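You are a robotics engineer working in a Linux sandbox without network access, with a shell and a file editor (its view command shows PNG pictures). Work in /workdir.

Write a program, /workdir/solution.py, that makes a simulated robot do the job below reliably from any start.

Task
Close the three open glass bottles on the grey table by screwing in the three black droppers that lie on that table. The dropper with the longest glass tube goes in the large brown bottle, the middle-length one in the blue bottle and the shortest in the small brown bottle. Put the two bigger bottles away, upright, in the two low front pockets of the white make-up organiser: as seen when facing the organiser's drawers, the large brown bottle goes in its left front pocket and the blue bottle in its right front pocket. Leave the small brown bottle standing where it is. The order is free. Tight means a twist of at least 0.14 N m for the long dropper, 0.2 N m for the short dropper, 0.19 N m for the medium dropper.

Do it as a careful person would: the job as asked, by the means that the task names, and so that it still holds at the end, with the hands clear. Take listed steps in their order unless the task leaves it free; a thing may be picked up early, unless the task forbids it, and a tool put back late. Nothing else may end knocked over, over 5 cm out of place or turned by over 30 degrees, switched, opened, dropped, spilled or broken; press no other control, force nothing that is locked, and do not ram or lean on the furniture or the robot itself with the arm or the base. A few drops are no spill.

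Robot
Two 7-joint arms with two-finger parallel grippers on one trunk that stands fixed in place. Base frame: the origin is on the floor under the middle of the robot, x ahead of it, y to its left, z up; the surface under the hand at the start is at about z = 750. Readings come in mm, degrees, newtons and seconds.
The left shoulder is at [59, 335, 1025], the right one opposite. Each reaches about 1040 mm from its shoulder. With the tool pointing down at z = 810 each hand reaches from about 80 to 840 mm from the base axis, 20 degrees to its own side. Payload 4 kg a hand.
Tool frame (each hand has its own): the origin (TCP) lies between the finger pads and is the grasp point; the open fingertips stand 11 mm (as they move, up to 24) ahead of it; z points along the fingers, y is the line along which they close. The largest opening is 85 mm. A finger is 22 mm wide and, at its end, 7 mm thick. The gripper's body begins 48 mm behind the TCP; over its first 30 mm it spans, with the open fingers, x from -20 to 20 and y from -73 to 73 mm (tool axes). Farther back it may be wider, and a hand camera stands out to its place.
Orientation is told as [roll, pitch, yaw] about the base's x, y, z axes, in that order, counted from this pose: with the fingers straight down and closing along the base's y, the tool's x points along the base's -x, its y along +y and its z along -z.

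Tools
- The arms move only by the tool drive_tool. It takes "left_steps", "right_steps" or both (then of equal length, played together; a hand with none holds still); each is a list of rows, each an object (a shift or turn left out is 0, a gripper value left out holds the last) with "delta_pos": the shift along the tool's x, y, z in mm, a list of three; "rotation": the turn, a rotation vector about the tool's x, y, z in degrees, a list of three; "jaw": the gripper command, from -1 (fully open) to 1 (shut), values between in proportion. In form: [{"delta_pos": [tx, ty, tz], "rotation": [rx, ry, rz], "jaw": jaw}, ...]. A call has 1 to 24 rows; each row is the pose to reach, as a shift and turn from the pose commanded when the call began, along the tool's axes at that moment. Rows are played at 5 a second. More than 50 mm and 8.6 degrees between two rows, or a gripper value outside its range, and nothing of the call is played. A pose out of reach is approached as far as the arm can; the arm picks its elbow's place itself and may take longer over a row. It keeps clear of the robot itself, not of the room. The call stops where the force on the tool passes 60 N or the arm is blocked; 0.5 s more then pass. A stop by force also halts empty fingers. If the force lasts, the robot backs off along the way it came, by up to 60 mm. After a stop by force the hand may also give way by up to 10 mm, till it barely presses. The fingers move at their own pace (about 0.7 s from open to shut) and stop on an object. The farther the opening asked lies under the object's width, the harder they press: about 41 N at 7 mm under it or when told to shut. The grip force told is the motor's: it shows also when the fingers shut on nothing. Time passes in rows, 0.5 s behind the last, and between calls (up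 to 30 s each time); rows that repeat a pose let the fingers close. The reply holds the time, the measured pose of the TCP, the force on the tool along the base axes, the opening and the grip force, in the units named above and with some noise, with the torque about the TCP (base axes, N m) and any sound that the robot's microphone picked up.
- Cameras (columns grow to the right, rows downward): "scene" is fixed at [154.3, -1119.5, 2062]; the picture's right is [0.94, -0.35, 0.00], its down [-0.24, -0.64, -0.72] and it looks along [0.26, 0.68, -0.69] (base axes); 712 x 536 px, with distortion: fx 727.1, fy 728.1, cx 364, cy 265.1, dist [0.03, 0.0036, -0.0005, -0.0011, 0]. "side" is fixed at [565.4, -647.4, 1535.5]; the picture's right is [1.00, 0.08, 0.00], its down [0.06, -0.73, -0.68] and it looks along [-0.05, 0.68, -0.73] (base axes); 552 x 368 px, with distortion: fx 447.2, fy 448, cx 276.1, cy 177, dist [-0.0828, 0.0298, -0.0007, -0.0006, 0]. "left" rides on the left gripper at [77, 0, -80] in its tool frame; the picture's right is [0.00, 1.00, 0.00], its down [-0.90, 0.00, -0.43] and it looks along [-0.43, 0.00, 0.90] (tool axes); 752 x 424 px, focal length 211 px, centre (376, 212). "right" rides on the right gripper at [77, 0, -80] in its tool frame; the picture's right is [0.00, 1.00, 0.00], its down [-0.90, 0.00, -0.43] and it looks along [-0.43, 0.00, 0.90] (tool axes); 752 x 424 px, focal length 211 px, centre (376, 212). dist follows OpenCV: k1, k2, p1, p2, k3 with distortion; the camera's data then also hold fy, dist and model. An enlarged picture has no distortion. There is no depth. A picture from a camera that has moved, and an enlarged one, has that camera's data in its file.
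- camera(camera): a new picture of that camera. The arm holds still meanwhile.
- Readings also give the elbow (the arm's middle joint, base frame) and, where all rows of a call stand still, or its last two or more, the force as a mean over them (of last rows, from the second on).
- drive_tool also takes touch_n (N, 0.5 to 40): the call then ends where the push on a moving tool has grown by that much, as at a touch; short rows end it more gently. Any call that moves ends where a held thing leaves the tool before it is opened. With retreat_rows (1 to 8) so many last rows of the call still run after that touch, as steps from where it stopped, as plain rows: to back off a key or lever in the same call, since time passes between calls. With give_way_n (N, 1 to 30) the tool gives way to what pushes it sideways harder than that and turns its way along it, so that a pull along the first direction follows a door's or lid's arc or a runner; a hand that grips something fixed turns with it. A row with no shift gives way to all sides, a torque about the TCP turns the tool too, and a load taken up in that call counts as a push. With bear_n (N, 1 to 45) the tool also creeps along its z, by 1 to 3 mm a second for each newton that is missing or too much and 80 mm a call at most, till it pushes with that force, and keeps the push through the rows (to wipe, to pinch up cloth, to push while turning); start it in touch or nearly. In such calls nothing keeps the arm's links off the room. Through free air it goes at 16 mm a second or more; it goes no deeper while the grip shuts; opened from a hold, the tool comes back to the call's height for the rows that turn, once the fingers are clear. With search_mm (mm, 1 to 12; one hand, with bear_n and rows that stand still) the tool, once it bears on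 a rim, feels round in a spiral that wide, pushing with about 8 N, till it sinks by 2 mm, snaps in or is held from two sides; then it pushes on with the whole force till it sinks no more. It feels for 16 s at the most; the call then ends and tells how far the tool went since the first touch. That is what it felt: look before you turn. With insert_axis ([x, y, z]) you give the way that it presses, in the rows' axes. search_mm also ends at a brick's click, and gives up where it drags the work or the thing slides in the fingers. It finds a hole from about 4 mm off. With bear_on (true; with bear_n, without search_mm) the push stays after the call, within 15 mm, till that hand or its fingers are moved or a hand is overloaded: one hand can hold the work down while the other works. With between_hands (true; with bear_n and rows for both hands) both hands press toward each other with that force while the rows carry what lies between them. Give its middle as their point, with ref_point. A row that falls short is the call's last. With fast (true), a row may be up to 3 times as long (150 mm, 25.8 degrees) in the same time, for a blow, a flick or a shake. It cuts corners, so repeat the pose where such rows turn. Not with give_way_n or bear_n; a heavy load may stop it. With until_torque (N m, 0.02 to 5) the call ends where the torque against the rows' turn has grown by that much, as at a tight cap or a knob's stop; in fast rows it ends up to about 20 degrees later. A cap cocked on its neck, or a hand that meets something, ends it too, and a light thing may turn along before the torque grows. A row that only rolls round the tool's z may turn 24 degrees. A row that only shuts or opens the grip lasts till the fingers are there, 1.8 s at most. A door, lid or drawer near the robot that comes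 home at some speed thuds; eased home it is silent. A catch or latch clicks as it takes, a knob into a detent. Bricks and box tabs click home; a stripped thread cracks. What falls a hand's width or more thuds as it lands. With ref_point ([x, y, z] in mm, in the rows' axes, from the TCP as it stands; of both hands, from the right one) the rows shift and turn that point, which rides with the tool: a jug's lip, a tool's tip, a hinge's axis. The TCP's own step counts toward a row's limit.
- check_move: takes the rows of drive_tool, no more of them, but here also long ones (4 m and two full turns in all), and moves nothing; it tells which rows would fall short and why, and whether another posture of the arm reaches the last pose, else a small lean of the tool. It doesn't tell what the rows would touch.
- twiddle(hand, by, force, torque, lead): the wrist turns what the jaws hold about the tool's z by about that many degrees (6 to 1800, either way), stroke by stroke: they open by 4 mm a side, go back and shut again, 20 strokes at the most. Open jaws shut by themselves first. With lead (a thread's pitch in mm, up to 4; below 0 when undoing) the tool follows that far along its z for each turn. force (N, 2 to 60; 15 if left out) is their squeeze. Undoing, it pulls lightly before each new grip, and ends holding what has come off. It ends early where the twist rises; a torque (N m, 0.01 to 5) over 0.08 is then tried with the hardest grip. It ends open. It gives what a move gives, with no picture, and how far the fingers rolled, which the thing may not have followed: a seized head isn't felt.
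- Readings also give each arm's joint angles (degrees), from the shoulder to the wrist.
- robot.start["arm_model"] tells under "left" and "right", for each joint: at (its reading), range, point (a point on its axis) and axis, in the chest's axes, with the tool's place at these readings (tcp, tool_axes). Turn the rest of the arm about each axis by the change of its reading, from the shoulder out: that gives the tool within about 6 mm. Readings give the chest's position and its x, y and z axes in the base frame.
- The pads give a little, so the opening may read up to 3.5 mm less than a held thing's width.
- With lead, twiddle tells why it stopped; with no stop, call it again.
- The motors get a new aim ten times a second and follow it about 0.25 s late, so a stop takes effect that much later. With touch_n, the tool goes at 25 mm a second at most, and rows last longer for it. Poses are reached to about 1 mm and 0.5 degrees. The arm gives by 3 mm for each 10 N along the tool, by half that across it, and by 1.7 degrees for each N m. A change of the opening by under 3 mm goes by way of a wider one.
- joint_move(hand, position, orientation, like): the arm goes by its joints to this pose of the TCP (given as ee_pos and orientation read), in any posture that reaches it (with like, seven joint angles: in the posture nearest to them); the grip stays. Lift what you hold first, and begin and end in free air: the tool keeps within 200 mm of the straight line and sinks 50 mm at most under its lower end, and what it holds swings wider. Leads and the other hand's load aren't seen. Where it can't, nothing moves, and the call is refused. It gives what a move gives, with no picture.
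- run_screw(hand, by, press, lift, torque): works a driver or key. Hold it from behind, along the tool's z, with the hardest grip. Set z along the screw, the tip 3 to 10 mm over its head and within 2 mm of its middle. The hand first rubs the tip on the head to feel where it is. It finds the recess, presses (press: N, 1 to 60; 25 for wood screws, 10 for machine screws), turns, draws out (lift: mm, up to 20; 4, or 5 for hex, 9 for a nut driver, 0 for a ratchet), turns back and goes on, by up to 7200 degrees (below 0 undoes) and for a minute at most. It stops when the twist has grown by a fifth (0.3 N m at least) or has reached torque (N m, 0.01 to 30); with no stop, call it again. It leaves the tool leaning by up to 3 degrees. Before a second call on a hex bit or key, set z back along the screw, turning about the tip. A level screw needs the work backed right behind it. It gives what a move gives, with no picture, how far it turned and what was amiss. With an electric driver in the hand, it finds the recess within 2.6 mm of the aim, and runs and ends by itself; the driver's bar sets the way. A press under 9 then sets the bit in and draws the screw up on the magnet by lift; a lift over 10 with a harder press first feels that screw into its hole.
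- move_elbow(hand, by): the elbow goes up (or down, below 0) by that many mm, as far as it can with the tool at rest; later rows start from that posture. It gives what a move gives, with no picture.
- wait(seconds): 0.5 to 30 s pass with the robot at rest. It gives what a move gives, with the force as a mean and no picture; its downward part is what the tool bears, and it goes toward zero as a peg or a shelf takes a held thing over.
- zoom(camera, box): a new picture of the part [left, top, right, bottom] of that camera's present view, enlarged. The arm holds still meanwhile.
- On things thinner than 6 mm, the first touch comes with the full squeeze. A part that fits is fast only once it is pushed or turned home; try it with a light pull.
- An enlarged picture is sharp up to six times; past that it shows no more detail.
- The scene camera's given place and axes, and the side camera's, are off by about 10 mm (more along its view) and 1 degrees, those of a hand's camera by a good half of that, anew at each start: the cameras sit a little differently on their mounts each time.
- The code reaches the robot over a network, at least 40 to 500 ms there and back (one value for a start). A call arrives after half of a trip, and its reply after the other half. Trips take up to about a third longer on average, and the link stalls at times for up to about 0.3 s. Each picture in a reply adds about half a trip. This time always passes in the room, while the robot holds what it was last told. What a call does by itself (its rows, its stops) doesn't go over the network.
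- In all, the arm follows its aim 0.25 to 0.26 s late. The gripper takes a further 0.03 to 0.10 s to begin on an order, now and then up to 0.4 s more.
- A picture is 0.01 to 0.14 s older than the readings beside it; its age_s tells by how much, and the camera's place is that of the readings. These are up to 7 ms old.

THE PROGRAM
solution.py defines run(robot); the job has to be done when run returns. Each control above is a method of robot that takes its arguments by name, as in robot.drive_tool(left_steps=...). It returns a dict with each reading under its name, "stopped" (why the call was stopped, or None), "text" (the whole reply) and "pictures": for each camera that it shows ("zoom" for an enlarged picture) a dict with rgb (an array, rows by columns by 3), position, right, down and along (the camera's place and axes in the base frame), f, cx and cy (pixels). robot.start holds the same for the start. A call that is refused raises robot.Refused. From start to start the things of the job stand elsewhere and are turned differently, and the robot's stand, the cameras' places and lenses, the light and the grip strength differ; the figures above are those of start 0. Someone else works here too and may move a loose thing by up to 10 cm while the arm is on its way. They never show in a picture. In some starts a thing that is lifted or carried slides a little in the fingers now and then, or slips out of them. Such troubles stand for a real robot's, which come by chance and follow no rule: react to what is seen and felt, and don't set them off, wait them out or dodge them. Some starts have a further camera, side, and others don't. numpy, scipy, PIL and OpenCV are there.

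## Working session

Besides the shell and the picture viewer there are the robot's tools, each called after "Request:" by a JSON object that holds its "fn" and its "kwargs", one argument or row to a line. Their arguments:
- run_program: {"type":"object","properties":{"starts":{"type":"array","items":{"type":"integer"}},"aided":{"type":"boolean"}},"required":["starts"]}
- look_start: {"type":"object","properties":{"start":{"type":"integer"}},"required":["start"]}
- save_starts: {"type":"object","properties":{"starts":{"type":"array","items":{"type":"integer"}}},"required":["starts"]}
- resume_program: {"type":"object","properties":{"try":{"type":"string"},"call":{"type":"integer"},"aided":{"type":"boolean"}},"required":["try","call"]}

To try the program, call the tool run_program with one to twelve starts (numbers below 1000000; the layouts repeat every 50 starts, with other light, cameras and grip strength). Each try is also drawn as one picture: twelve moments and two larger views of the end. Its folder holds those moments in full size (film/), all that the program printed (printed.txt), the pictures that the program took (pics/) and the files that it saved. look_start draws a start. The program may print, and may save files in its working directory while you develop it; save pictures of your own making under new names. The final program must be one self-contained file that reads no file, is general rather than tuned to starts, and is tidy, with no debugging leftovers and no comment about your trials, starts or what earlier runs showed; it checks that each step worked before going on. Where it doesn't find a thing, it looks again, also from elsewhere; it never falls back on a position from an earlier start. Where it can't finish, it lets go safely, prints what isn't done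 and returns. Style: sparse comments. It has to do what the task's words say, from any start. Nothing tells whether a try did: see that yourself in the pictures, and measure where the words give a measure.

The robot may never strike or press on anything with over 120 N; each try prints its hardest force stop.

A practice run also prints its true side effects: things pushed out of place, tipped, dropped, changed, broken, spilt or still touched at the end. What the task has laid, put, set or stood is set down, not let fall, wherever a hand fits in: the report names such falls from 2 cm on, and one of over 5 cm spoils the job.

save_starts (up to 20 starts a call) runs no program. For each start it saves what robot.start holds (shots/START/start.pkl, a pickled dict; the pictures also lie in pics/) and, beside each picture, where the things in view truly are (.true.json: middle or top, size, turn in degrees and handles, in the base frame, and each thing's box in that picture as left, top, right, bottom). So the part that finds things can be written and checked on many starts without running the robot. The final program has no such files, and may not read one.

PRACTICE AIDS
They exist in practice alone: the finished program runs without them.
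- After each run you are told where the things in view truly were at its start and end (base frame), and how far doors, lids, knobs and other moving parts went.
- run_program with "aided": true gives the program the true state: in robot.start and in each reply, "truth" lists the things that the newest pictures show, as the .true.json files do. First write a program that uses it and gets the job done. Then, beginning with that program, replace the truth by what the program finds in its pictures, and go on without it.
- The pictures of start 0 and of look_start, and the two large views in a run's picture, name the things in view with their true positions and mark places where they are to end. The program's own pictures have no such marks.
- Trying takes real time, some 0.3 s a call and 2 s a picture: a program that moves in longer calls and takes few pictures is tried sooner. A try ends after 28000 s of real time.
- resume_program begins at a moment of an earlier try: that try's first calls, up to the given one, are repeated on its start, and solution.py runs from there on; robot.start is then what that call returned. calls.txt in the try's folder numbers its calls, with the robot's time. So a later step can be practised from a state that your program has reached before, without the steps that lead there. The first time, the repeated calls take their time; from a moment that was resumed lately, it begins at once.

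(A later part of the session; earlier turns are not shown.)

Request:
{"fn": "run_program", "kwargs": {
  "starts": [6,8,10,11,12,13,14,15,16,17],
  "aided": true
}}

```text
start 6: the program ran to its end; ended at 2777 s after 1223 calls; force stops 0; side effects: bottle large tipped; picture: runs/022_start6/film.png
truly, at the start (base frame, mm): large dropper bottle middle [731.0, 102.0, 805.0], turned 55.0 degrees; lavender bottle middle [690.0, -163.0, 789.0], turned 26.0 degrees; slim dropper bottle middle [711.0, -54.0, 779.0], turned -33.0 degrees; organiser left front pocket top [859.0, 54.0, 757.0], turned -90.0 degrees; organiser right front pocket top [859.0, -215.0, 757.0], turned -90.0 degrees; medium dropper middle [530.0, -130.0, 760.0], turned -90.0 degrees; long dropper middle [546.0, 210.0, 758.0], turned -90.0 degrees; short dropper middle [584.0, 65.0, 761.0], turned 165.0 degrees
truly, at the end (base frame, mm): large dropper bottle middle [758.0, -9.0, 771.0], turned -3.0 degrees; lavender bottle middle [857.0, -216.0, 796.0], turned 26.0 degrees; slim dropper bottle middle [711.0, -54.0, 779.0], turned -33.0 degrees; organiser left front pocket top [859.0, 54.0, 757.0], turned -90.0 degrees; organiser right front pocket top [859.0, -215.0, 757.0], turned -90.0 degrees; glass stirring rod middle [615.0, -650.0, 753.0], turned -82.0 degrees
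truly, parts that move: organiser lid turns from 0 (shut) to 67 (open) degrees: -0 at the start, -0 to -0 on the way, -0 at the end; organiser top drawer slides from 0 (shut) to 140 (open) mm: 0 at the start, 0 to 0 on the way, 0 at the end; swivel mirror turns from 0 (shut) to 180 (open) degrees: 124.1 at the start, 124.1 to 124.2 on the way, 124.2 at the end; organiser bottom drawer slides from 0 (shut) to 140 (open) mm: 0 at the start, 0 to 0 on the way, 0 at the end; oil pump slides from 0 (shut) to 15 (open) mm: -0 at the start, -0 to -0 on the way, -0 at the end
250 431s TROUBLE the large brown bottle has slipped out of the left hand
314 606s TROUBLE the large brown bottle or its dropper is not to be seen
374 769s TROUBLE the large brown bottle or its dropper is not to be seen
432 934s TROUBLE the large brown bottle or its dropper is not to be seen
491 1097s TROUBLE the large brown bottle or its dropper is not to be seen
1223 2777s END [(True, False), (True, True), (True, False)]

start 8: the program ran to its end; ended at 1143 s after 605 calls; force stops 0; side effects: none; picture: runs/022_start8/film.png
truly, at the start (base frame, mm): large dropper bottle middle [659.0, 258.0, 805.0], turned 49.0 degrees; lavender bottle middle [630.0, 11.0, 789.0], turned -90.0 degrees; slim dropper bottle middle [665.0, 179.0, 779.0], turned -168.0 degrees; organiser right front pocket top [809.0, -5.0, 757.0], turned -90.0 degrees; long dropper middle [496.0, 210.0, 758.0], turned -90.0 degrees; medium dropper middle [480.0, -130.0, 760.0], turned -90.0 degrees; short dropper middle [534.0, 65.0, 761.0], turned 165.0 degrees; perfume cap middle [814.0, 146.0, 909.0], turned -82.0 degrees; perfume bottle middle [814.0, 146.0, 861.0], turned -82.0 degrees; organiser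 lid middle [843.0, 130.0, 870.0], turned to -0.0 degrees (shut 0.0, open 67.0)
truly, at the end (base frame, mm): large dropper bottle middle [810.0, 268.0, 812.0], turned 47.0 degrees; lavender bottle middle [808.0, -8.0, 796.0], turned -93.0 degrees; slim dropper bottle middle [665.0, 179.0, 779.0], turned -174.0 degrees; organiser right front pocket top [809.0, -4.0, 757.0], turned -90.0 degrees; glass stirring rod middle [565.0, -650.0, 753.0], turned -82.0 degrees
truly, parts that move: organiser lid turns from 0 (shut) to 67 (open) degrees: -0 at the start, -0 to -0 on the way, -0 at the end; organiser top drawer slides from 0 (shut) to 140 (open) mm: 0 at the start, 0 to 0 on the way, 0 at the end; swivel mirror turns from 0 (shut) to 180 (open) degrees: 124.1 at the start, 124.1 to 124.2 on the way, 124.2 at the end; organiser bottom drawer slides from 0 (shut) to 140 (open) mm: 0 at the start, 0 to 0 on the way, 0 at the end
604 1143s END [(True, True), (True, True), (True, False)]

start 10: the program ran to its end; ended at 973 s after 488 calls; force stops 0; side effects: none; picture: runs/022_start10/film.png
truly, at the start (base frame, mm): large dropper bottle middle [722.0, 268.0, 805.0], turned -70.0 degrees; lavender bottle middle [661.0, -22.0, 789.0], turned 155.0 degrees; slim dropper bottle middle [704.0, 131.0, 779.0], turned 0.0 degrees; organiser left front pocket top [859.0, 238.0, 757.0], turned -90.0 degrees; organiser right front pocket top [859.0, -31.0, 757.0], turned -90.0 degrees; medium dropper middle [530.0, -130.0, 760.0], turned -90.0 degrees; short dropper middle [584.0, 65.0, 761.0], turned 165.0 degrees; long dropper middle [546.0, 210.0, 758.0], turned -90.0 degrees; perfume cap middle [864.0, 120.0, 909.0], turned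 -82.0 degrees; perfume bottle middle [864.0, 120.0, 861.0], turned -82.0 degrees; organiser lid middle [893.0, 104.0, 870.0], turned to -0.0 degrees (shut 0.0, open 67.0)
truly, at the end (base frame, mm): large dropper bottle middle [859.0, 243.0, 812.0], turned -71.0 degrees; lavender bottle middle [861.0, -31.0, 796.0], turned 154.0 degrees; slim dropper bottle middle [704.0, 131.0, 779.0], turned 1.0 degrees; organiser right front pocket top [859.0, -31.0, 757.0], turned -90.0 degrees; glass stirring rod middle [615.0, -650.0, 753.0], turned -82.0 degrees
truly, parts that move: organiser lid turns from 0 (shut) to 67 (open) degrees: -0 at the start, -0 to -0 on the way, -0 at the end; organiser top drawer slides from 0 (shut) to 140 (open) mm: 0 at the start, 0 to 0 on the way, 0 at the end; swivel mirror turns from 0 (shut) to 180 (open) degrees: 124.1 at the start, 124.1 to 124.2 on the way, 124.2 at the end; organiser bottom drawer slides from 0 (shut) to 140 (open) mm: 0 at the start, 0 to 0 on the way, 0 at the end; oil pump slides from 0 (shut) to 15 (open) mm: -0 at the start, -0 to -0 on the way, -0 at the end
486 972s END [(True, True), (True, True), (True, False)]

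start 11: the program ran to its end; ended at 833 s after 506 calls; force stops 0; side effects: none; picture: runs/022_start11/film.png
truly, at the start (base frame, mm): large dropper bottle middle [707.0, 165.0, 805.0], turned 18.0 degrees; lavender bottle middle [670.0, -96.0, 789.0], turned 56.0 degrees; slim dropper bottle middle [705.0, 60.0, 779.0], turned -20.0 degrees; organiser right front pocket top [837.0, -116.0, 757.0], turned -90.0 degrees; medium dropper middle [580.0, -130.0, 760.0], turned -90.0 degrees; long dropper middle [596.0, 210.0, 758.0], turned -90.0 degrees; short dropper middle [634.0, 65.0, 761.0], turned 165.0 degrees; perfume cap middle [842.0, 35.0, 909.0], turned -82.0 degrees; perfume bottle middle [842.0, 35.0, 861.0], turned -82.0 degrees; organiser lid middle [871.0, 19.0, 870.0], turned to -0.0 degrees (shut 0.0, open 67.0)
truly, at the end (base frame, mm): large dropper bottle middle [835.0, 156.0, 812.0], turned 17.0 degrees; lavender bottle middle [835.0, -117.0, 796.0], turned 55.0 degrees; slim dropper bottle middle [706.0, 60.0, 779.0], turned -24.0 degrees; organiser right front pocket top [837.0, -116.0, 757.0], turned -90.0 degrees
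truly, parts that move: organiser lid turns from 0 (shut) to 67 (open) degrees: -0 at the start, -0 to -0 on the way, -0 at the end; organiser top drawer slides from 0 (shut) to 140 (open) mm: 0 at the start, 0 to 0 on the way, 0 at the end; swivel mirror turns from 0 (shut) to 180 (open) degrees: 124.1 at the start, 124.1 to 124.2 on the way, 124.2 at the end; organiser bottom drawer slides from 0 (shut) to 140 (open) mm: 0 at the start, 0 to 0 on the way, 0 at the end
505 833s END [(True, True), (True, True), (True, False)]

start 12: the program ran to its end; ended at 937 s after 563 calls; force stops 0; side effects: none; picture: runs/022_start12/film.png
truly, at the start (base frame, mm): large dropper bottle middle [709.0, 136.0, 805.0], turned -37.0 degrees; lavender bottle middle [666.0, -112.0, 789.0], turned -57.0 degrees; slim dropper bottle middle [709.0, 13.0, 779.0], turned -92.0 degrees; organiser right front pocket top [859.0, -146.0, 757.0], turned -90.0 degrees; medium dropper middle [530.0, -230.0, 760.0], turned -90.0 degrees; short dropper middle [584.0, -35.0, 761.0], turned 165.0 degrees; long dropper middle [546.0, 110.0, 758.0], turned -90.0 degrees; perfume cap middle [864.0, 5.0, 909.0], turned -82.0 degrees; perfume bottle middle [864.0, 5.0, 861.0], turned -82.0 degrees; organiser lid middle [893.0, -11.0, 870.0], turned to -0.0 degrees (shut 0.0, open 67.0)
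truly, at the end (base frame, mm): large dropper bottle middle [858.0, 128.0, 812.0], turned -37.0 degrees; lavender bottle middle [859.0, -147.0, 796.0], turned -64.0 degrees; slim dropper bottle middle [711.0, 13.0, 779.0], turned -92.0 degrees; organiser right front pocket top [859.0, -146.0, 757.0], turned -90.0 degrees
truly, parts that move: organiser lid turns from 0 (shut) to 67 (open) degrees: -0 at the start, -0 to -0 on the way, -0 at the end; organiser top drawer slides from 0 (shut) to 140 (open) mm: 0 at the start, 0 to 0 on the way, 0 at the end; swivel mirror turns from 0 (shut) to 180 (open) degrees: 124.1 at the start, 124.1 to 124.2 on the way, 124.2 at the end; organiser bottom drawer slides from 0 (shut) to 140 (open) mm: 0 at the start, 0 to 0 on the way, 0 at the end; oil pump slides from 0 (shut) to 15 (open) mm: -0 at the start, -0 to -0 on the way, -0 at the end
563 937s END [(True, True), (True, True), (True, False)]

start 13: the program ran to its end; ended at 558 s after 321 calls; force stops 0; side effects: lavender bottle/cap is still touched; picture: runs/022_start13/film.png
truly, at the start (base frame, mm): large dropper bottle middle [662.0, 24.0, 805.0], turned -175.0 degrees; lavender bottle middle [618.0, -199.0, 789.0], turned 108.0 degrees; slim dropper bottle middle [676.0, -118.0, 779.0], turned -20.0 degrees; organiser right front pocket top [809.0, -294.0, 757.0], turned -90.0 degrees; medium dropper middle [479.0, -180.0, 760.0], turned -90.0 degrees; long dropper middle [496.0, 160.0, 758.0], turned -90.0 degrees; short dropper middle [534.0, 15.0, 761.0], turned 165.0 degrees; perfume cap middle [813.0, -143.0, 909.0], turned -82.0 degrees; perfume bottle middle [813.0, -143.0, 861.0], turned -82.0 degrees
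truly, at the end (base frame, mm): large dropper bottle middle [809.0, -21.0, 812.0], turned -176.0 degrees; lavender bottle middle [619.0, -200.0, 789.0], turned 108.0 degrees; slim dropper bottle middle [676.0, -118.0, 779.0], turned -20.0 degrees; organiser right front pocket top [809.0, -294.0, 757.0], turned -90.0 degrees; medium dropper middle [620.0, -133.0, 918.0], turned 105.0 degrees; perfume cap middle [813.0, -143.0, 909.0], turned -82.0 degrees; perfume bottle middle [813.0, -143.0, 861.0], turned -82.0 degrees; long dropper middle [809.0, -21.0, 830.0], turned 91.0 degrees; short dropper middle [534.0, 15.0, 761.0], turned 165.0 degrees; organiser lid middle [843.0, -159.0, 870.0], turned to -0.0 degrees (shut 0.0, open 67.0); organiser top drawer middle [846.0, -159.0, 830.0], slid to 0.0 (shut 0.0, open 140.0); swivel mirror middle [896.0, -159.0, 988.0], turned to 124.2 degrees (shut 0.0, open 180.0); organiser bottom drawer middle [846.0, -159.0, 773.0], slid to 0.0 (shut 0.0, open 140.0); make-up organiser middle [855.0, -160.0, 879.0], turned -90.0 degrees; glass stirring rod middle [565.0, -700.0, 753.0], turned -82.0 degrees
truly, parts that move: organiser lid turns from 0 (shut) to 67 (open) degrees: -0 at the start, -0 to -0 on the way, -0 at the end; swivel mirror turns from 0 (shut) to 180 (open) degrees: 124.1 at the start, 124.1 to 124.2 on the way, 124.2 at the end; organiser top drawer slides from 0 (shut) to 140 (open) mm: 0 at the start, 0 to 0 on the way, 0 at the end; organiser bottom drawer slides from 0 (shut) to 140 (open) mm: 0 at the start, 0 to 0 on the way, 0 at the end; oil pump slides from 0 (shut) to 15 (open) mm: -0 at the start, -0 to -0 on the way, -0 at the end
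312 539s TROUBLE the medium dropper does not go into the bottle
319 558s TROUBLE FATAL NoWay('the left arm refused a move: it found no way there; nothing moved')
319 558s END [(True, True), (False, False), (False, False)]

start 14: the program ran to its end; ended at 1080 s after 656 calls; force stops 0; side effects: none; picture: runs/022_start14/film.png
truly, at the start (base frame, mm): large dropper bottle middle [774.0, 8.0, 805.0], turned 133.0 degrees; lavender bottle middle [718.0, -214.0, 789.0], turned -107.0 degrees; slim dropper bottle middle [760.0, -69.0, 779.0], turned -133.0 degrees; organiser left front pocket top [909.0, 8.0, 757.0], turned -90.0 degrees; organiser right front pocket top [909.0, -261.0, 757.0], turned -90.0 degrees; long dropper middle [596.0, 110.0, 758.0], turned -90.0 degrees; medium dropper middle [579.0, -230.0, 760.0], turned -90.0 degrees; short dropper middle [634.0, -35.0, 761.0], turned 165.0 degrees
truly, at the end (base frame, mm): large dropper bottle middle [910.0, 11.0, 812.0], turned 133.0 degrees; lavender bottle middle [911.0, -263.0, 796.0], turned -108.0 degrees; slim dropper bottle middle [759.0, -68.0, 779.0], turned -144.0 degrees; organiser right front pocket top [909.0, -261.0, 757.0], turned -90.0 degrees
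truly, parts that move: organiser lid turns from 0 (shut) to 67 (open) degrees: -0 at the start, -0 to -0 on the way, -0 at the end; organiser top drawer slides from 0 (shut) to 140 (open) mm: 0 at the start, 0 to 0 on the way, 0 at the end; swivel mirror turns from 0 (shut) to 180 (open) degrees: 124.1 at the start, 124.1 to 124.2 on the way, 124.2 at the end; organiser bottom drawer slides from 0 (shut) to 140 (open) mm: 0 at the start, 0 to 0 on the way, 0 at the end; oil pump slides from 0 (shut) to 15 (open) mm: -0 at the start, -0 to -0 on the way, -0 at the end
394 695s TROUBLE the blue bottle could not be carried
654 1080s END [(True, True), (True, True), (True, False)]

start 15: the program ran to its end; ended at 3316 s after 1761 calls; force stops 0; side effects: bottle large/cap broken; picture: runs/022_start15/film.png
truly, at the start (base frame, mm): large dropper bottle middle [712.0, 97.0, 805.0], turned 56.0 degrees; lavender bottle middle [660.0, -115.0, 789.0], turned -62.0 degrees; slim dropper bottle middle [713.0, 4.0, 779.0], turned -169.0 degrees; organiser left front pocket top [859.0, 94.0, 757.0], turned -90.0 degrees; organiser right front pocket top [859.0, -175.0, 757.0], turned -90.0 degrees; medium dropper middle [530.0, -130.0, 760.0], turned -90.0 degrees; long dropper middle [546.0, 210.0, 758.0], turned -90.0 degrees; short dropper middle [584.0, 65.0, 761.0], turned 165.0 degrees; perfume cap middle [863.0, -24.0, 909.0], turned -82.0 degrees
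truly, at the end (base frame, mm): large dropper bottle middle [712.0, 97.0, 805.0], turned 56.0 degrees; lavender bottle middle [857.0, -176.0, 796.0], turned -61.0 degrees; slim dropper bottle middle [713.0, 6.0, 779.0], turned -171.0 degrees; organiser left front pocket top [859.0, 94.0, 757.0], turned -90.0 degrees; organiser right front pocket top [859.0, -175.0, 757.0], turned -90.0 degrees; glass stirring rod middle [615.0, -650.0, 753.0], turned -82.0 degrees
truly, parts that move: organiser lid turns from 0 (shut) to 67 (open) degrees: -0 at the start, -0 to -0 on the way, -0 at the end; organiser top drawer slides from 0 (shut) to 140 (open) mm: 0 at the start, 0 to 0 on the way, 0 at the end; swivel mirror turns from 0 (shut) to 180 (open) degrees: 124.1 at the start, 124.1 to 124.2 on the way, 124.2 at the end; organiser bottom drawer slides from 0 (shut) to 140 (open) mm: 0 at the start, 0 to 0 on the way, 0 at the end; oil pump slides from 0 (shut) to 15 (open) mm: -0 at the start, -0 to -0 on the way, -0 at the end
125 232s TROUBLE the long dropper has slipped in the right hand
228 452s TROUBLE the large brown bottle or its dropper is not to be seen
318 629s TROUBLE the large brown bottle or its dropper is not to be seen
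406 801s TROUBLE the large brown bottle or its dropper is not to be seen
490 970s TROUBLE the large brown bottle or its dropper is not to be seen
1758 3316s END [(False, False), (True, True), (True, False)]

start 16: the program ran to its end; ended at 773 s after 406 calls; force stops 0; side effects: bottle slim is still touched; bottle slim/cap is still touched; picture: runs/022_start16/film.png
truly, at the start (base frame, mm): large dropper bottle middle [717.0, 156.0, 805.0], turned 135.0 degrees; lavender bottle middle [672.0, -117.0, 789.0], turned -67.0 degrees; slim dropper bottle middle [713.0, 58.0, 779.0], turned 164.0 degrees; organiser left front pocket top [859.0, 153.0, 757.0], turned -90.0 degrees; long dropper middle [546.0, 160.0, 758.0], turned -90.0 degrees; medium dropper middle [529.0, -180.0, 760.0], turned -90.0 degrees; short dropper middle [584.0, 15.0, 761.0], turned 165.0 degrees
truly, at the end (base frame, mm): large dropper bottle middle [857.0, 157.0, 812.0], turned 135.0 degrees; lavender bottle middle [857.0, -116.0, 796.0], turned -69.0 degrees; slim dropper bottle middle [713.0, 58.0, 779.0], turned 164.0 degrees; organiser left front pocket top [859.0, 153.0, 757.0], turned -90.0 degrees; short dropper middle [712.0, 59.0, 860.0], turned -24.0 degrees; perfume bottle middle [864.0, 35.0, 861.0], turned -82.0 degrees; perfume cap middle [864.0, 35.0, 909.0], turned -82.0 degrees; long dropper middle [857.0, 157.0, 830.0], turned 89.0 degrees; organiser bottom drawer middle [896.0, 19.0, 773.0], slid to 0.0 (shut 0.0, open 140.0); organiser top drawer middle [896.0, 19.0, 830.0], slid to 0.0 (shut 0.0, open 140.0); organiser lid middle [893.0, 19.0, 870.0], turned to -0.0 degrees (shut 0.0, open 67.0); make-up organiser middle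 [905.0, 18.0, 879.0], turned -90.0 degrees; medium dropper middle [857.0, -116.0, 814.0], turned -14.0 degrees; swivel mirror middle [946.0, 19.0, 988.0], turned to 124.2 degrees (shut 0.0, open 180.0)
truly, parts that move: organiser lid turns from 0 (shut) to 67 (open) degrees: -0 at the start, -0 to -0 on the way, -0 at the end; organiser top drawer slides from 0 (shut) to 140 (open) mm: 0 at the start, 0 to 0 on the way, 0 at the end; organiser bottom drawer slides from 0 (shut) to 140 (open) mm: 0 at the start, 0 to 0 on the way, 0 at the end; swivel mirror turns from 0 (shut) to 180 (open) degrees: 124.1 at the start, 124.1 to 124.2 on the way, 124.2 at the end; oil pump slides from 0 (shut) to 15 (open) mm: -0 at the start, -0 to -0 on the way, -0 at the end
406 773s TROUBLE FATAL AttributeError("'NoneType' object has no attribute 'inside'")
406 773s END [(True, True), (True, True), (False, False)]

start 17: the program ran to its end; ended at 790 s after 449 calls; force stops 0; side effects: bottle slim is still touched; bottle slim/cap is still touched; picture: runs/022_start17/film.png
truly, at the start (base frame, mm): large dropper bottle middle [722.0, -40.0, 805.0], turned -70.0 degrees; lavender bottle middle [684.0, -250.0, 789.0], turned 123.0 degrees; slim dropper bottle middle [705.0, -162.0, 779.0], turned -70.0 degrees; organiser right front pocket top [859.0, -339.0, 757.0], turned -90.0 degrees; medium dropper middle [529.0, -230.0, 760.0], turned -90.0 degrees; long dropper middle [546.0, 110.0, 758.0], turned -90.0 degrees; short dropper middle [584.0, -35.0, 761.0], turned 165.0 degrees; perfume cap middle [863.0, -188.0, 909.0], turned -82.0 degrees
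truly, at the end (base frame, mm): large dropper bottle middle [858.0, -66.0, 812.0], turned -70.0 degrees; lavender bottle middle [856.0, -339.0, 796.0], turned 123.0 degrees; slim dropper bottle middle [704.0, -162.0, 779.0], turned -70.0 degrees; organiser left front pocket top [859.0, -70.0, 757.0], turned -90.0 degrees; organiser right front pocket top [859.0, -339.0, 757.0], turned -90.0 degrees; short dropper middle [702.0, -160.0, 862.0], turned -13.0 degrees; perfume bottle middle [863.0, -188.0, 861.0], turned -82.0 degrees; perfume cap middle [863.0, -188.0, 909.0], turned -82.0 degrees; long dropper middle [858.0, -66.0, 830.0], turned 82.0 degrees; organiser bottom drawer middle [896.0, -204.0, 773.0], slid to 0.0 (shut 0.0, open 140.0); organiser top drawer middle [896.0, -204.0, 830.0], slid to 0.0 (shut 0.0, open 140.0); organiser lid middle [893.0, -204.0, 870.0], turned to -0.0 degrees (shut 0.0, open 67.0); make-up organiser middle [905.0, -205.0, 879.0], turned -90.0 degrees; medium dropper middle [856.0, -339.0, 814.0], turned -18.0 degrees; swivel mirror middle [946.0, -204.0, 988.0], turned to 124.2 degrees (shut 0.0, open 180.0)
truly, parts that move: organiser lid turns from 0 (shut) to 67 (open) degrees: -0 at the start, -0 to -0 on the way, -0 at the end; organiser top drawer slides from 0 (shut) to 140 (open) mm: 0 at the start, 0 to 0 on the way, 0 at the end; swivel mirror turns from 0 (shut) to 180 (open) degrees: 124.1 at the start, 124.1 to 124.2 on the way, 124.2 at the end; organiser bottom drawer slides from 0 (shut) to 140 (open) mm: 0 at the start, 0 to 0 on the way, 0 at the end; oil pump slides from 0 (shut) to 15 (open) mm: -0 at the start, -0 to -0 on the way, -0 at the end
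447 790s TROUBLE FATAL AttributeError("'NoneType' object has no attribute 'inside'")
447 790s END [(True, True), (True, True), (False, False)]
```

```bash
cd /workdir; ls; wc -l src/*.py dev/*.py; cat build.sh; cat dev/x_j.py; cat dev/rec.py
```

```text
build.sh
dev
dump.py
mont.py
pics
runs
shots
solution.py
src
start0
v
   192 src/a_geom.py
   326 src/b_world.py
   363 src/c_vision.py
   104 src/d_find.py
   206 src/d_look.py
   204 src/e_plan.py
   363 src/f_job.py
    35 dev/aid.py
    58 dev/base0.py
    25 dev/env.py
    20 dev/handview.py
    23 dev/layouts.py
    10 dev/load.py
    14 dev/ortho.py
    21 dev/rec.py
     4 dev/show.py
     6 dev/sub.py
    14 dev/t1.py
    11 dev/t10.py
    12 dev/t11.py
     9 dev/t12.py
    17 dev/t13.py
    33 dev/t14.py
    23 dev/t15.py
     7 dev/t16.py
    14 dev/t17.py
    18 dev/t18.py
    12 dev/t19.py
     9 dev/t2.py
     9 dev/t20.py
    17 dev/t21.py
    12 dev/t22.py
    25 dev/t3.py
    18 dev/t4.py
     7 dev/t5.py
    23 dev/t6.py
    14 dev/t7.py
    19 dev/t8.py
    17 dev/t9.py
    12 dev/tr.py
     9 dev/trace.py
    30 dev/x_1.py
    13 dev/x_2.py
    17 dev/x_3.py
    21 dev/x_4.py
    23 dev/x_5.py
    14 dev/x_6.py
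    19 dev/x_7.py
    17 dev/x_8.py
    14 dev/x_9.py
    31 dev/x_calib.py
    44 dev/x_j.py
     7 dev/x_s.py
  2585 total
#!/bin/bash
cd /workdir; cat src/[a-z]_*.py dev/rec.py "$@" > solution.py
BN={'large brown bottle':'large dropper bottle','blue bottle':'lavender bottle','small brown bottle':'slim dropper bottle'}
RESUME=None
def log(*a,truth=None,held=None,save=False):
    m=JOB.mover; r=m.robot; o=[]
    for x in a:
        if isinstance(x,dict): x={k:v for k,v in x.items() if k not in('holding','held','working')}; x=' '.join(f'{k}={v if not isinstance(v,(float,tuple)) else np.round(v,1)}' for k,v in x.items())
        o.append(f'{x:.1f}' if isinstance(x,(float,np.floating)) else (str(np.round(x,3).tolist()) if isinstance(x,np.ndarray) and abs(x).max()<=1 else str(x)[:160]))
    if held: truth=held[1]
    if truth is not None and r.truth:
        t=r.truth.get(BN.get(truth.name,truth.name))
        if t: o.append(f"|T{r.truth_n.get(t['name'])} {t['centre']} y{t['yaw']} t{t['tilt']}")
        if t and held:
            T=m.tool(held[0]); o.append(f"err {carry(held[2],(0,0,(truth.tube-39.4)/2))-carry(inverse(T),t['centre'])}")
    print(r.n,f"{m.state['time']:.0f}s",*o,flush=True)
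    if save:
        th=JOB.room.things
        with open('states.pkl','ab') as f: _pk.dump((r.n,dict(things=[{k:v for k,v in vars(t).items() if k!='dropper'} for t in th],table=JOB.room.table,org=JOB.room.organiser,mounts=JOB.eyes.mounts,exits=JOB.exits,aim=m.aim,grip=m.grip,held={h:t and th.index(t) for h,t in m.held.items()},state={k:v for k,v in m.state.items() if k not in('pictures','truth')})),f)
def restore(J,run,n):
    with open(f'/workdir/runs/{run}/states.pkl','rb') as f:
        while True:
            k,d=_pk.load(f)
            if k==n: break
    m=J.mover; th=J.room.things
    for t,v in zip(th,d['things']): vars(t).update(v)
    J.room.table=d['table']; J.room.organiser=d['org']; J.eyes.mounts=d['mounts']; J.eyes.doubt=.3; J.exits=d['exits']; m.aim=d['aim']; m.grip=d['grip']
    m.held={h:None if i is None else th[i] for h,i in d['held'].items()}; m.state={**m.state,**d['state']}
def run(robot):
    global JOB
    import sys,traceback; OUT=sys.stdout; F=sys.stdout=open('log.txt','w')
    r=Rec(robot)
    if RESUME:
        with open(f'/workdir/runs/{RESUME[0]}/rec.pkl','rb') as f: s0=_pk.load(f)[3]
        for p in s0['pictures'].values(): p['rgb']=cv2.imdecode(p['rgb'],1)
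        r.start={**s0,**{k:v for k,v in r.start.items() if k!='pictures'}}; r.n=RESUME[1]
    JOB=Job(r)
    try:
        if RESUME:
            restore(JOB,*RESUME[:2]); exec(RESUME[2],globals())
        else: JOB.run()
    except Exception as t:
        log('TROUBLE FATAL',repr(t),save=True); traceback.print_exc(file=F)
    finally:
        log('END',[(b.closed,b.stowed) for b in JOB.bottles])
        sys.stdout=OUT; F.close(); L=open('log.txt').read().splitlines(); print('\n'.join([l[:130] for l in L if 'TROUBLE' in l][:5]+L[-1:]))

import pickle as _pk, time as _tm
np.set_printoptions(precision=1,suppress=True,linewidth=200)
class Rec:
    def __init__(s,robot):
        s._r=robot; s.start=robot.start; s.Refused=robot.Refused; s.n=0; s.truth={}; s.truth_n={}; s.state_name=''; s.f=open('rec.pkl','wb'); s.put('start',{},robot.start)
    def put(s,name,k,r):
        for t in r.get('truth',[]) or []: s.truth[t['name']]=t; s.truth_n[t['name']]=s.n
        d={a:b for a,b in r.items() if a!='pictures'}
        d['pictures']={c:{a:(cv2.imencode('.png',b)[1] if a=='rgb' else b) for a,b in p.items()} for c,p in r.get('pictures',{}).items()}
        _pk.dump((s.n,name,k,d),s.f); s.f.flush()
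    def __getattr__(s,name):
        def f(**k):
            r=getattr(s._r,name)(**k); s.n+=1; s.put(name,k,r); return r
        return f
def look_pose(target,direction,lean,dist,camera_up=False):
    R=slant(direction,lean,camera_up); al=R@np.array([-.43,0,.903])
    return tool_at(np.array(target)-al*dist,R,(77,0,-80))
def pproj(pic,P):
    d=np.asarray(P,float)-pic['position']; z=d@np.array(pic['along'])
    return np.stack([pic['cx']+pic['f']*(d@np.array(pic['right']))/z,pic['cy']+pic['f']*(d@np.array(pic['down']))/z],-1)
```

```bash
cd /workdir; cat src/f_job.py
```

```text
# ---------------------------------------------------------------- the job

class Job:
    def __init__(self, robot):
        self.mover = Mover(robot)
        self.room = self.mover.room
        self.bottles = the_bottles()
        self.eyes = Eyes(self.mover, self.bottles)
        self.room.things = self.bottles + self.eyes.droppers
        self.exits = {}  # for each hand at work: the opening and the shifts by which it leaves

    # Grasping and letting go

    def look_again(self, hand, thing):
        """Make sure that a thing is still where it was."""
        before = thing.place
        self.mover.call("wait", seconds=0.5)
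        seen = self.eyes.spot_bottle(hand, thing) if thing in self.bottles else self.eyes.spot_dropper(hand, thing)
        if not seen or norm((thing.place - before)[:3, 3]) > 7 or thing.place[:3, 2] @ before[:3, 2] < 0.98:
            raise Trouble(f"the {thing.name} is not where it was")

    def come_to(self, hand, thing, posture, opening, way):
        """Bring open fingers round a thing; way gives the path for the place where it is seen."""
        mover = self.mover
        mover.jaws(hand, opening)
        mover.travel(hand, posture)
        self.look_again(hand, thing)
        high, first = mover.aim[hand], way(thing.place)[0]
        self.exits[hand] = (opening, [(high[2, 3] - first[2, 3]) * UP])
        mover.glide(hand, first, step=20)
        self.look_again(hand, thing)
        path = way(thing.place)
        self.exits[hand][1].insert(0, (path[0] - path[-1])[:3, 3])
        if not mover.drive(hand, path[:-1], touch_n=5):
            mover.settle(hand, path[-2], 1.0)
            mover.glide(hand, shifted(mover.aim[hand], (path[-1] - path[-2])[:3, 3]), touch_n=5)
        if norm((mover.tool(hand) - path[-1])[:3, 3]) > 4:
            raise Trouble(f"the {hand} hand touched something on its way to the {thing.name}")
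        mover.settle(hand, path[-1])

    def shut_on(self, hand, width, name):
        found = self.mover.jaws(hand, 0)
        if not width - 4 < found < width + 2.5:
            raise Trouble(f"the {hand} hand shut to {found:.0f} mm, which is not the {name}")
        return found

    def leave(self, hand):
        """Open, and draw back."""
        if hand in self.exits:
            opening, shifts = self.exits.pop(hand)
            self.mover.held[hand] = None
            self.mover.jaws(hand, opening)
            for shift in shifts:
                self.mover.glide(hand, shifted(self.mover.aim[hand], shift), step=15)

    def rest(self):
        for hand in sorted(HANDS, key=lambda h: -self.mover.tool(h)[2, 3]) * 2:
            self.mover.rest(hand)

    # Droppers

    def pick(self, dropper, hand, grasp=SLANTING):
        mover = self.mover
        postures = plan_pick(mover, hand, dropper.place, [dropper], mover.body(OTHER[hand]), grasp)
        if postures is None:
            raise NoWay(f"there is no room to pick up the {dropper.name}")
        self.come_to(hand, dropper, postures[0], WIDE, lambda place: pick_path(place, grasp))
        log('dropper', lying_values(dropper.place), truth=dropper)
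        self.shut_on(hand, 2 * COLLAR_RADIUS, dropper.name)
        mover.take(hand, dropper)
        mover.grip[hand][1, 3] = 0.0
        for rise in (35, 35):
            mover.glide(hand, shifted(mover.aim[hand], rise * UP), step=10)
            self.check_dropper(hand)
        del self.exits[hand]

    def check_dropper(self, hand):
        if self.mover.opening(hand) < 17:
            raise Trouble(f"the {self.mover.held[hand].name} has slipped in the {hand} hand")

    def lay_down(self, hand, grasp=SLANTING, picker=None):
        """Lay a held dropper on the table where the picker can take it up."""
        mover, dropper = self.mover, self.mover.held[hand]
        spots = free_spots(self.room, (560, SIDE[hand] * 20, self.room.table), 45, [])
        for spot, direction in itertools.product(spots[:150:3], (-SIDE[picker or hand] * 35, 0)):
            head = lying([*spot + COLLAR_RADIUS * UP, direction, 0])
            if self.room.gap(moved_balls(head, dropper.shape()), table=False) < 35:
                continue
            postures = plan_pick(mover, hand, head, [], mover.body(OTHER[hand]), grasp)
            if postures and (picker is None or plan_pick(mover, picker, head, [])):
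                break
        else:
            raise NoWay(f"there is no room to lay down the {dropper.name}")
        mover.travel(hand, postures[0])
        path = pick_path(head, grasp)
        mover.glide(hand, path[0], step=20)
        self.exits[hand] = (WIDE, [130 * UP])
        mover.glide(hand, path[-1], step=4, touch_n=3)
        self.leave(hand)
        dropper.place = head

    def relay(self, dropper, picker):
        """Move a dropper that can't be picked up as it lies."""
        for hand, grasp in itertools.product(sorted(HANDS, key=lambda h: -SIDE[h] * dropper.place[1, 3]), FROM_TOP):
            if plan_pick(self.mover, hand, dropper.place, [dropper], self.mover.body(OTHER[hand]), grasp):
                self.pick(dropper, hand, grasp)
                return self.lay_down(hand, grasp, picker)
        raise NoWay(f"there is no room to pick up the {dropper.name}")

    # Closing a bottle

    def close(self, bottle):
        """Close a bottle; or, where that can't be done as things lie, move one of them so that it can."""
        mover, dropper = self.mover, bottle.dropper
        options = [s for s in (plan_station(mover, bottle, bottle.place[:3, 3], w) for w in HANDS) if s]
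        if not options:
            return self.make_room(bottle)
        options.sort(key=lambda s: -s.ease)
        station = next((s for s in options if bottle.capped or plan_pick(mover, s.worker, dropper.place, [dropper])), None)
        if station is None:
            return self.relay(dropper, options[0].worker)
        log('station', vars(station))
        worker = station.worker
        hold_first = bottle.capped or plan_pick(mover, worker, dropper.place, [dropper], station.held)
        if hold_first:
            self.hold(bottle, station)
        if bottle.capped:
            mover.jaws(worker, WIDE)
            mover.travel(worker, station.working[0])
            self.exits[worker] = (WIDE, [60 * UP])
            if mover.glide(worker, turn_pose(bottle.head(bottle.place)[:3, 3], station.second, PICK_LEAN), 10, touch_n=4):
                raise Trouble(f"the {worker} hand touched something on its way to the {dropper.name}")
        else:
            self.pick(dropper, worker)
            mover.travel(worker, station.working[0])
            self.check_dropper(worker)
            if not hold_first:
                self.hold(bottle, station)
            self.insert(bottle, station)
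        self.screw(bottle, station)
        bottle.closed = True
        self.leave(worker)
        self.leave(station.holder)

    def make_room(self, bottle):
        """Carry a bottle to where both hands can work on it."""
        for spot in free_spots(self.room, bottle.place[:3, 3], 70, [bottle])[:60:6]:
            if any(plan_station(self.mover, bottle, spot, w) for w in HANDS) and plan_carry(self.mover, bottle, spot):
                return self.carry(bottle, spot)
        raise NoWay(f"there is no room to close the {bottle.name}")

    def hold(self, bottle, station):
        mover, hand = self.mover, station.holder
        self.come_to(hand, bottle, station.holding[0], 2 * bottle.radius + 14,
                     lambda place: hold_path(place[:3, 3], station.hold))
        self.shut_on(hand, 2 * bottle.radius, bottle.name)
        self.eyes.spot_bottle(hand, bottle)
        tool = mover.tool(hand)
        aside = carry(inverse(tool), carry(bottle.place, bottle.height * UP))[1]
        bottle.place = shifted(bottle.place, -aside * tool[:3, 1] * (1, 1, 0))

    def measure_grip(self, bottle, station):
        """See with the holder's camera how the dropper lies in the worker's fingers."""
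        mover, hand, dropper = self.mover, station.worker, bottle.dropper
        mouth = carry(bottle.place, bottle.height * UP)
        high, grip = mouth + (dropper.tube + HOVER) * UP, mover.grip[hand]
        views, tools = [], []
        for rise, direction in ((ABOVE, station.second), (0, station.second), (0, station.first)):
            if mover.glide(hand, upright(grip, high + rise * UP, direction), step=15, touch_n=4):
                raise Trouble(f"the {dropper.name} touched something above the bottle")
            mover.call("wait", seconds=0.5)
            views.append(self.eyes.close(station.holder, [mouth + 5 * UP, mouth + 62 * UP], 6))
            tools.append(mover.tool(hand))
        self.check_dropper(hand)
        found, strength, beyond = fit_tube(views[1:], tools[1:], views[0], grip, dropper.tube)
        log('grip', found[:3, 3], found[:3, 2], strength * 100, beyond, held=(hand, dropper, found))
        if strength < 0.008:
            raise Trouble(f"the tube of the {dropper.name} does not show above the bottle")
        mover.grip[hand] = found

    def insert(self, bottle, station):
        """Bring the tube into the bottle and the collar over its neck."""
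        mover, hand, dropper = self.mover, station.worker, bottle.dropper
        self.measure_grip(bottle, station)
        mouth, grip = carry(bottle.place, bottle.height * UP), mover.grip[hand]

        def at(height, aside=(0, 0, 0)):
            return upright(grip, mouth + height * UP + aside, station.first)

        def lower(by, step):
            mover.glide(hand, shifted(mover.aim[hand], -by * UP), step=step, touch_n=3)
            self.check_dropper(hand)
            return carry(mover.tool(hand), grip[:3, 3]) - mouth

        mover.glide(hand, at(dropper.tube + 8))
        mover.settle(hand, at(dropper.tube + 8), 0.8)
        rim = lower(dropper.tube + 4, 4)
        log('tube in', rim)
        # Each landing on the lip makes it less likely that the neck is there; the holder sees depth less well.
        places = level_grid(5, 0.25)
        deep = places @ heading(station.hold[0])
        likely = np.exp(-deep ** 2 / 4.5 - ((places ** 2).sum(1) - deep ** 2) / 1.6)
        for _ in range(16 if rim[2] < 8 else 0):
            mover.settle(hand, at(3, places[ndimage.gaussian_filter(likely.reshape(41, 41), 3).argmax()]), 0.5)
            rim = lower(18, 1.5)
            log('collar', rim)
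            if rim[2] < -SEATED / 2:
                bottle.capped, mover.held[hand] = True, None
                return
            likely *= 1 - 0.9 * np.exp(-(np.linalg.norm((places - rim)[:, :2], axis=1) / 1.3) ** 4)
            mover.glide(hand, shifted(mover.aim[hand], (3 - rim[2]) * UP))
        mover.glide(hand, at(dropper.tube + HOVER + ABOVE), step=10)
        raise Trouble(f"the {dropper.name} does not go into the bottle")

    def twist(self, hand, axis, count):
        """The clockwise twist that a hand puts on an upright axis, as a mean of so many readings."""
        mover, readings = self.mover, []
        for _ in range(count):
            mover.call("wait", seconds=0.5)
            lever = (mover.tool(hand)[:3, 3] - axis) / 1000
            readings.append(mover.state[hand + "_ft_torque"][2] + np.cross(lever, mover.state[hand + "_mean force"])[2])
        return float(np.mean(readings))

    def regrip(self, station, rim):
        """Open, swing back round the collar and grip it anew."""
        mover, hand = self.mover, station.worker
        goal, now = turn_pose(rim, station.first, station.lean), mover.aim[hand]
        swing = wrap(station.first - bearing(now[:3, 2]))
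        count = int(abs(swing) / 7.5) + 1
        path = [swung(now, rim, swing * k / count * UP) for k in range(1, count + 1)]
        self.exits[hand] = (WIDE, [60 * UP])
        mover.jaws(hand, LOOSE)
        mover.drive(hand, path[:-1] + between(path[-1], goal, 15))
        mover.settle(hand, goal, 1.0)
        self.shut_on(hand, 2 * COLLAR_RADIUS, "collar")

    def screw(self, bottle, station):
        mover, hand, turned = self.mover, station.worker, 0.0
        rim = carry(bottle.place, (bottle.height - SKIRT + 1) * UP)
        while turned < 1100:
            self.regrip(station, rim)
            if turned < 120:
                mover.glide(hand, shifted(mover.aim[hand], -2 * UP), step=1, touch_n=2)
            begin, facing = mover.aim[hand], bearing(mover.tool(hand)[:3, 2])
            stopped = mover.drive(hand, [shifted(swung(begin, rim, -a * UP), -a / 360 * PITCH * UP)
                                         for a in np.arange(5, station.stroke + 1, 5)], until_torque=0.15)
            turned += max(wrap(facing - bearing(mover.tool(hand)[:3, 2])), 5)
            if stopped: log('stroke', turned, truth=bottle.dropper)
            if stopped and self.tighten(bottle, station, rim):
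                return
        raise Trouble(f"the {bottle.dropper.name} turns without getting tight")

    def tighten(self, bottle, station, rim):
        """Turn on in small steps till the twist is well over what tight means; False where the collar runs freely."""
        mover, hand = self.mover, station.worker
        wanted = max(1.5 * bottle.tight, bottle.tight + 0.1)
        self.regrip(station, rim)
        seen = []
        for _ in range(int(station.stroke / 2)):
            mover.glide(hand, swung(mover.aim[hand], rim, -2 * UP))
            seen.append(self.twist(hand, rim, 1))
            if seen[-1] > bottle.tight + 0.04:
                seen[-1] = self.twist(hand, rim, 4)
            if seen[-1] >= wanted or (len(seen) > 7 and max(seen[-5:]) < 0.09):
                break
        log('twist', np.array(seen) * 100, truth=bottle.dropper)
        return max(seen) > bottle.tight + 0.04

    # Carrying a bottle

    def carry(self, bottle, goal):
        """Carry a bottle by its collar, or its neck, and set it down at a place."""
        mover, plan = self.mover, plan_carry(self.mover, bottle, goal)
        if plan is None:
            raise NoWay(f"there is no way to carry the {bottle.name}")
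        hand, posture, grasp, corners, end = plan
        planned = bottle.place
        self.come_to(hand, bottle, posture, WIDE, lambda place: approach(shifted(grasp, (place - planned)[:3, 3])))
        width = self.shut_on(hand, 2 * COLLAR_RADIUS if bottle.capped else 19, bottle.name)
        origin, grasp = bottle.place, mover.aim[hand]
        mover.take(hand, bottle)
        corners = [shifted(grasp, (corners[0][2, 3] - grasp[2, 3]) * UP)] + corners[1:]
        passed = []
        for corner in corners:
            passed.append(corner)
            stopped = mover.glide(hand, corner, step=12)
            log('  leg', mover.opening(hand), stopped)
            if mover.opening(hand) < 5:
                raise Trouble(f"the {bottle.name} has slipped out of the {hand} hand")
            if stopped or (len(passed) == 1 and mover.opening(hand) < width - 2):
                break
        else:
            if self.set_down(hand, end, pose(goal)):
                self.mover.call("wait", seconds=0.5)
                if not self.eyes.spot_bottle(hand, bottle):
                    raise Trouble(f"the {bottle.name} does not stand where it was set down")
                return
        mover.drive(hand, through([mover.aim[hand]] + passed[::-1]))
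        self.set_down(hand, grasp, origin)
        raise Trouble(f"the {bottle.name} could not be carried")

    def set_down(self, hand, end, place):
        """Lower a held bottle till it stands, and let go; False where it meets something too early."""
        mover = self.mover
        mover.glide(hand, shifted(end, -6 * UP), step=4, touch_n=3)
        log('down', mover.tool(hand)[2, 3] - end[2, 3], bool(mover.state['stopped']), mover.opening(hand))
        if mover.tool(hand)[2, 3] - end[2, 3] > SAG + 4:
            return False
        mover.held[hand].place = place
        self.exits[hand] = (LOOSE, [retreat(end)])
        self.leave(hand)
        return True

    # The whole

    def recover(self):
        """Let go safely and see anew where everything is."""
        mover = self.mover
        for hand in sorted(HANDS, key=lambda h: -mover.tool(h)[2, 3]):
            if mover.opening(hand) < 5:
                mover.held[hand] = None
            if mover.held[hand] is None:
                self.leave(hand)
        for hand in HANDS:
            if mover.held[hand] is not None:
                self.exits.pop(hand, None)
                mover.rest(OTHER[hand])
                self.lay_down(hand)
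        self.rest()
        self.eyes.review()

    def step(self, bottle):
        self.rest()
        if bottle.place is None or (bottle.dropper.place is None and not bottle.capped):
            raise Trouble(f"the {bottle.name} or its dropper is not to be seen")
        if not bottle.closed:
            self.close(bottle)
        else:
            self.carry(bottle, carry(self.room.organiser, POCKET * (1, bottle.pocket, 1)))
            bottle.stowed = True

    def work(self):
        for bottle in self.bottles * 2:
            for _ in range(6):
                if bottle.done():
                    break
                try:
                    log('step', bottle.name, save=True)
                    self.step(bottle)
                except Trouble as trouble:
                    log('TROUBLE', str(trouble), save=True)
                    self.recover()
        self.rest()

    def run(self):
        self.rest()
        for hand in HANDS:
            self.mover.jaws(hand, 10)
        self.eyes.survey()
        log('survey', self.eyes.mounts, self.room.table, self.room.organiser[:3, 3])
        self.work()
```

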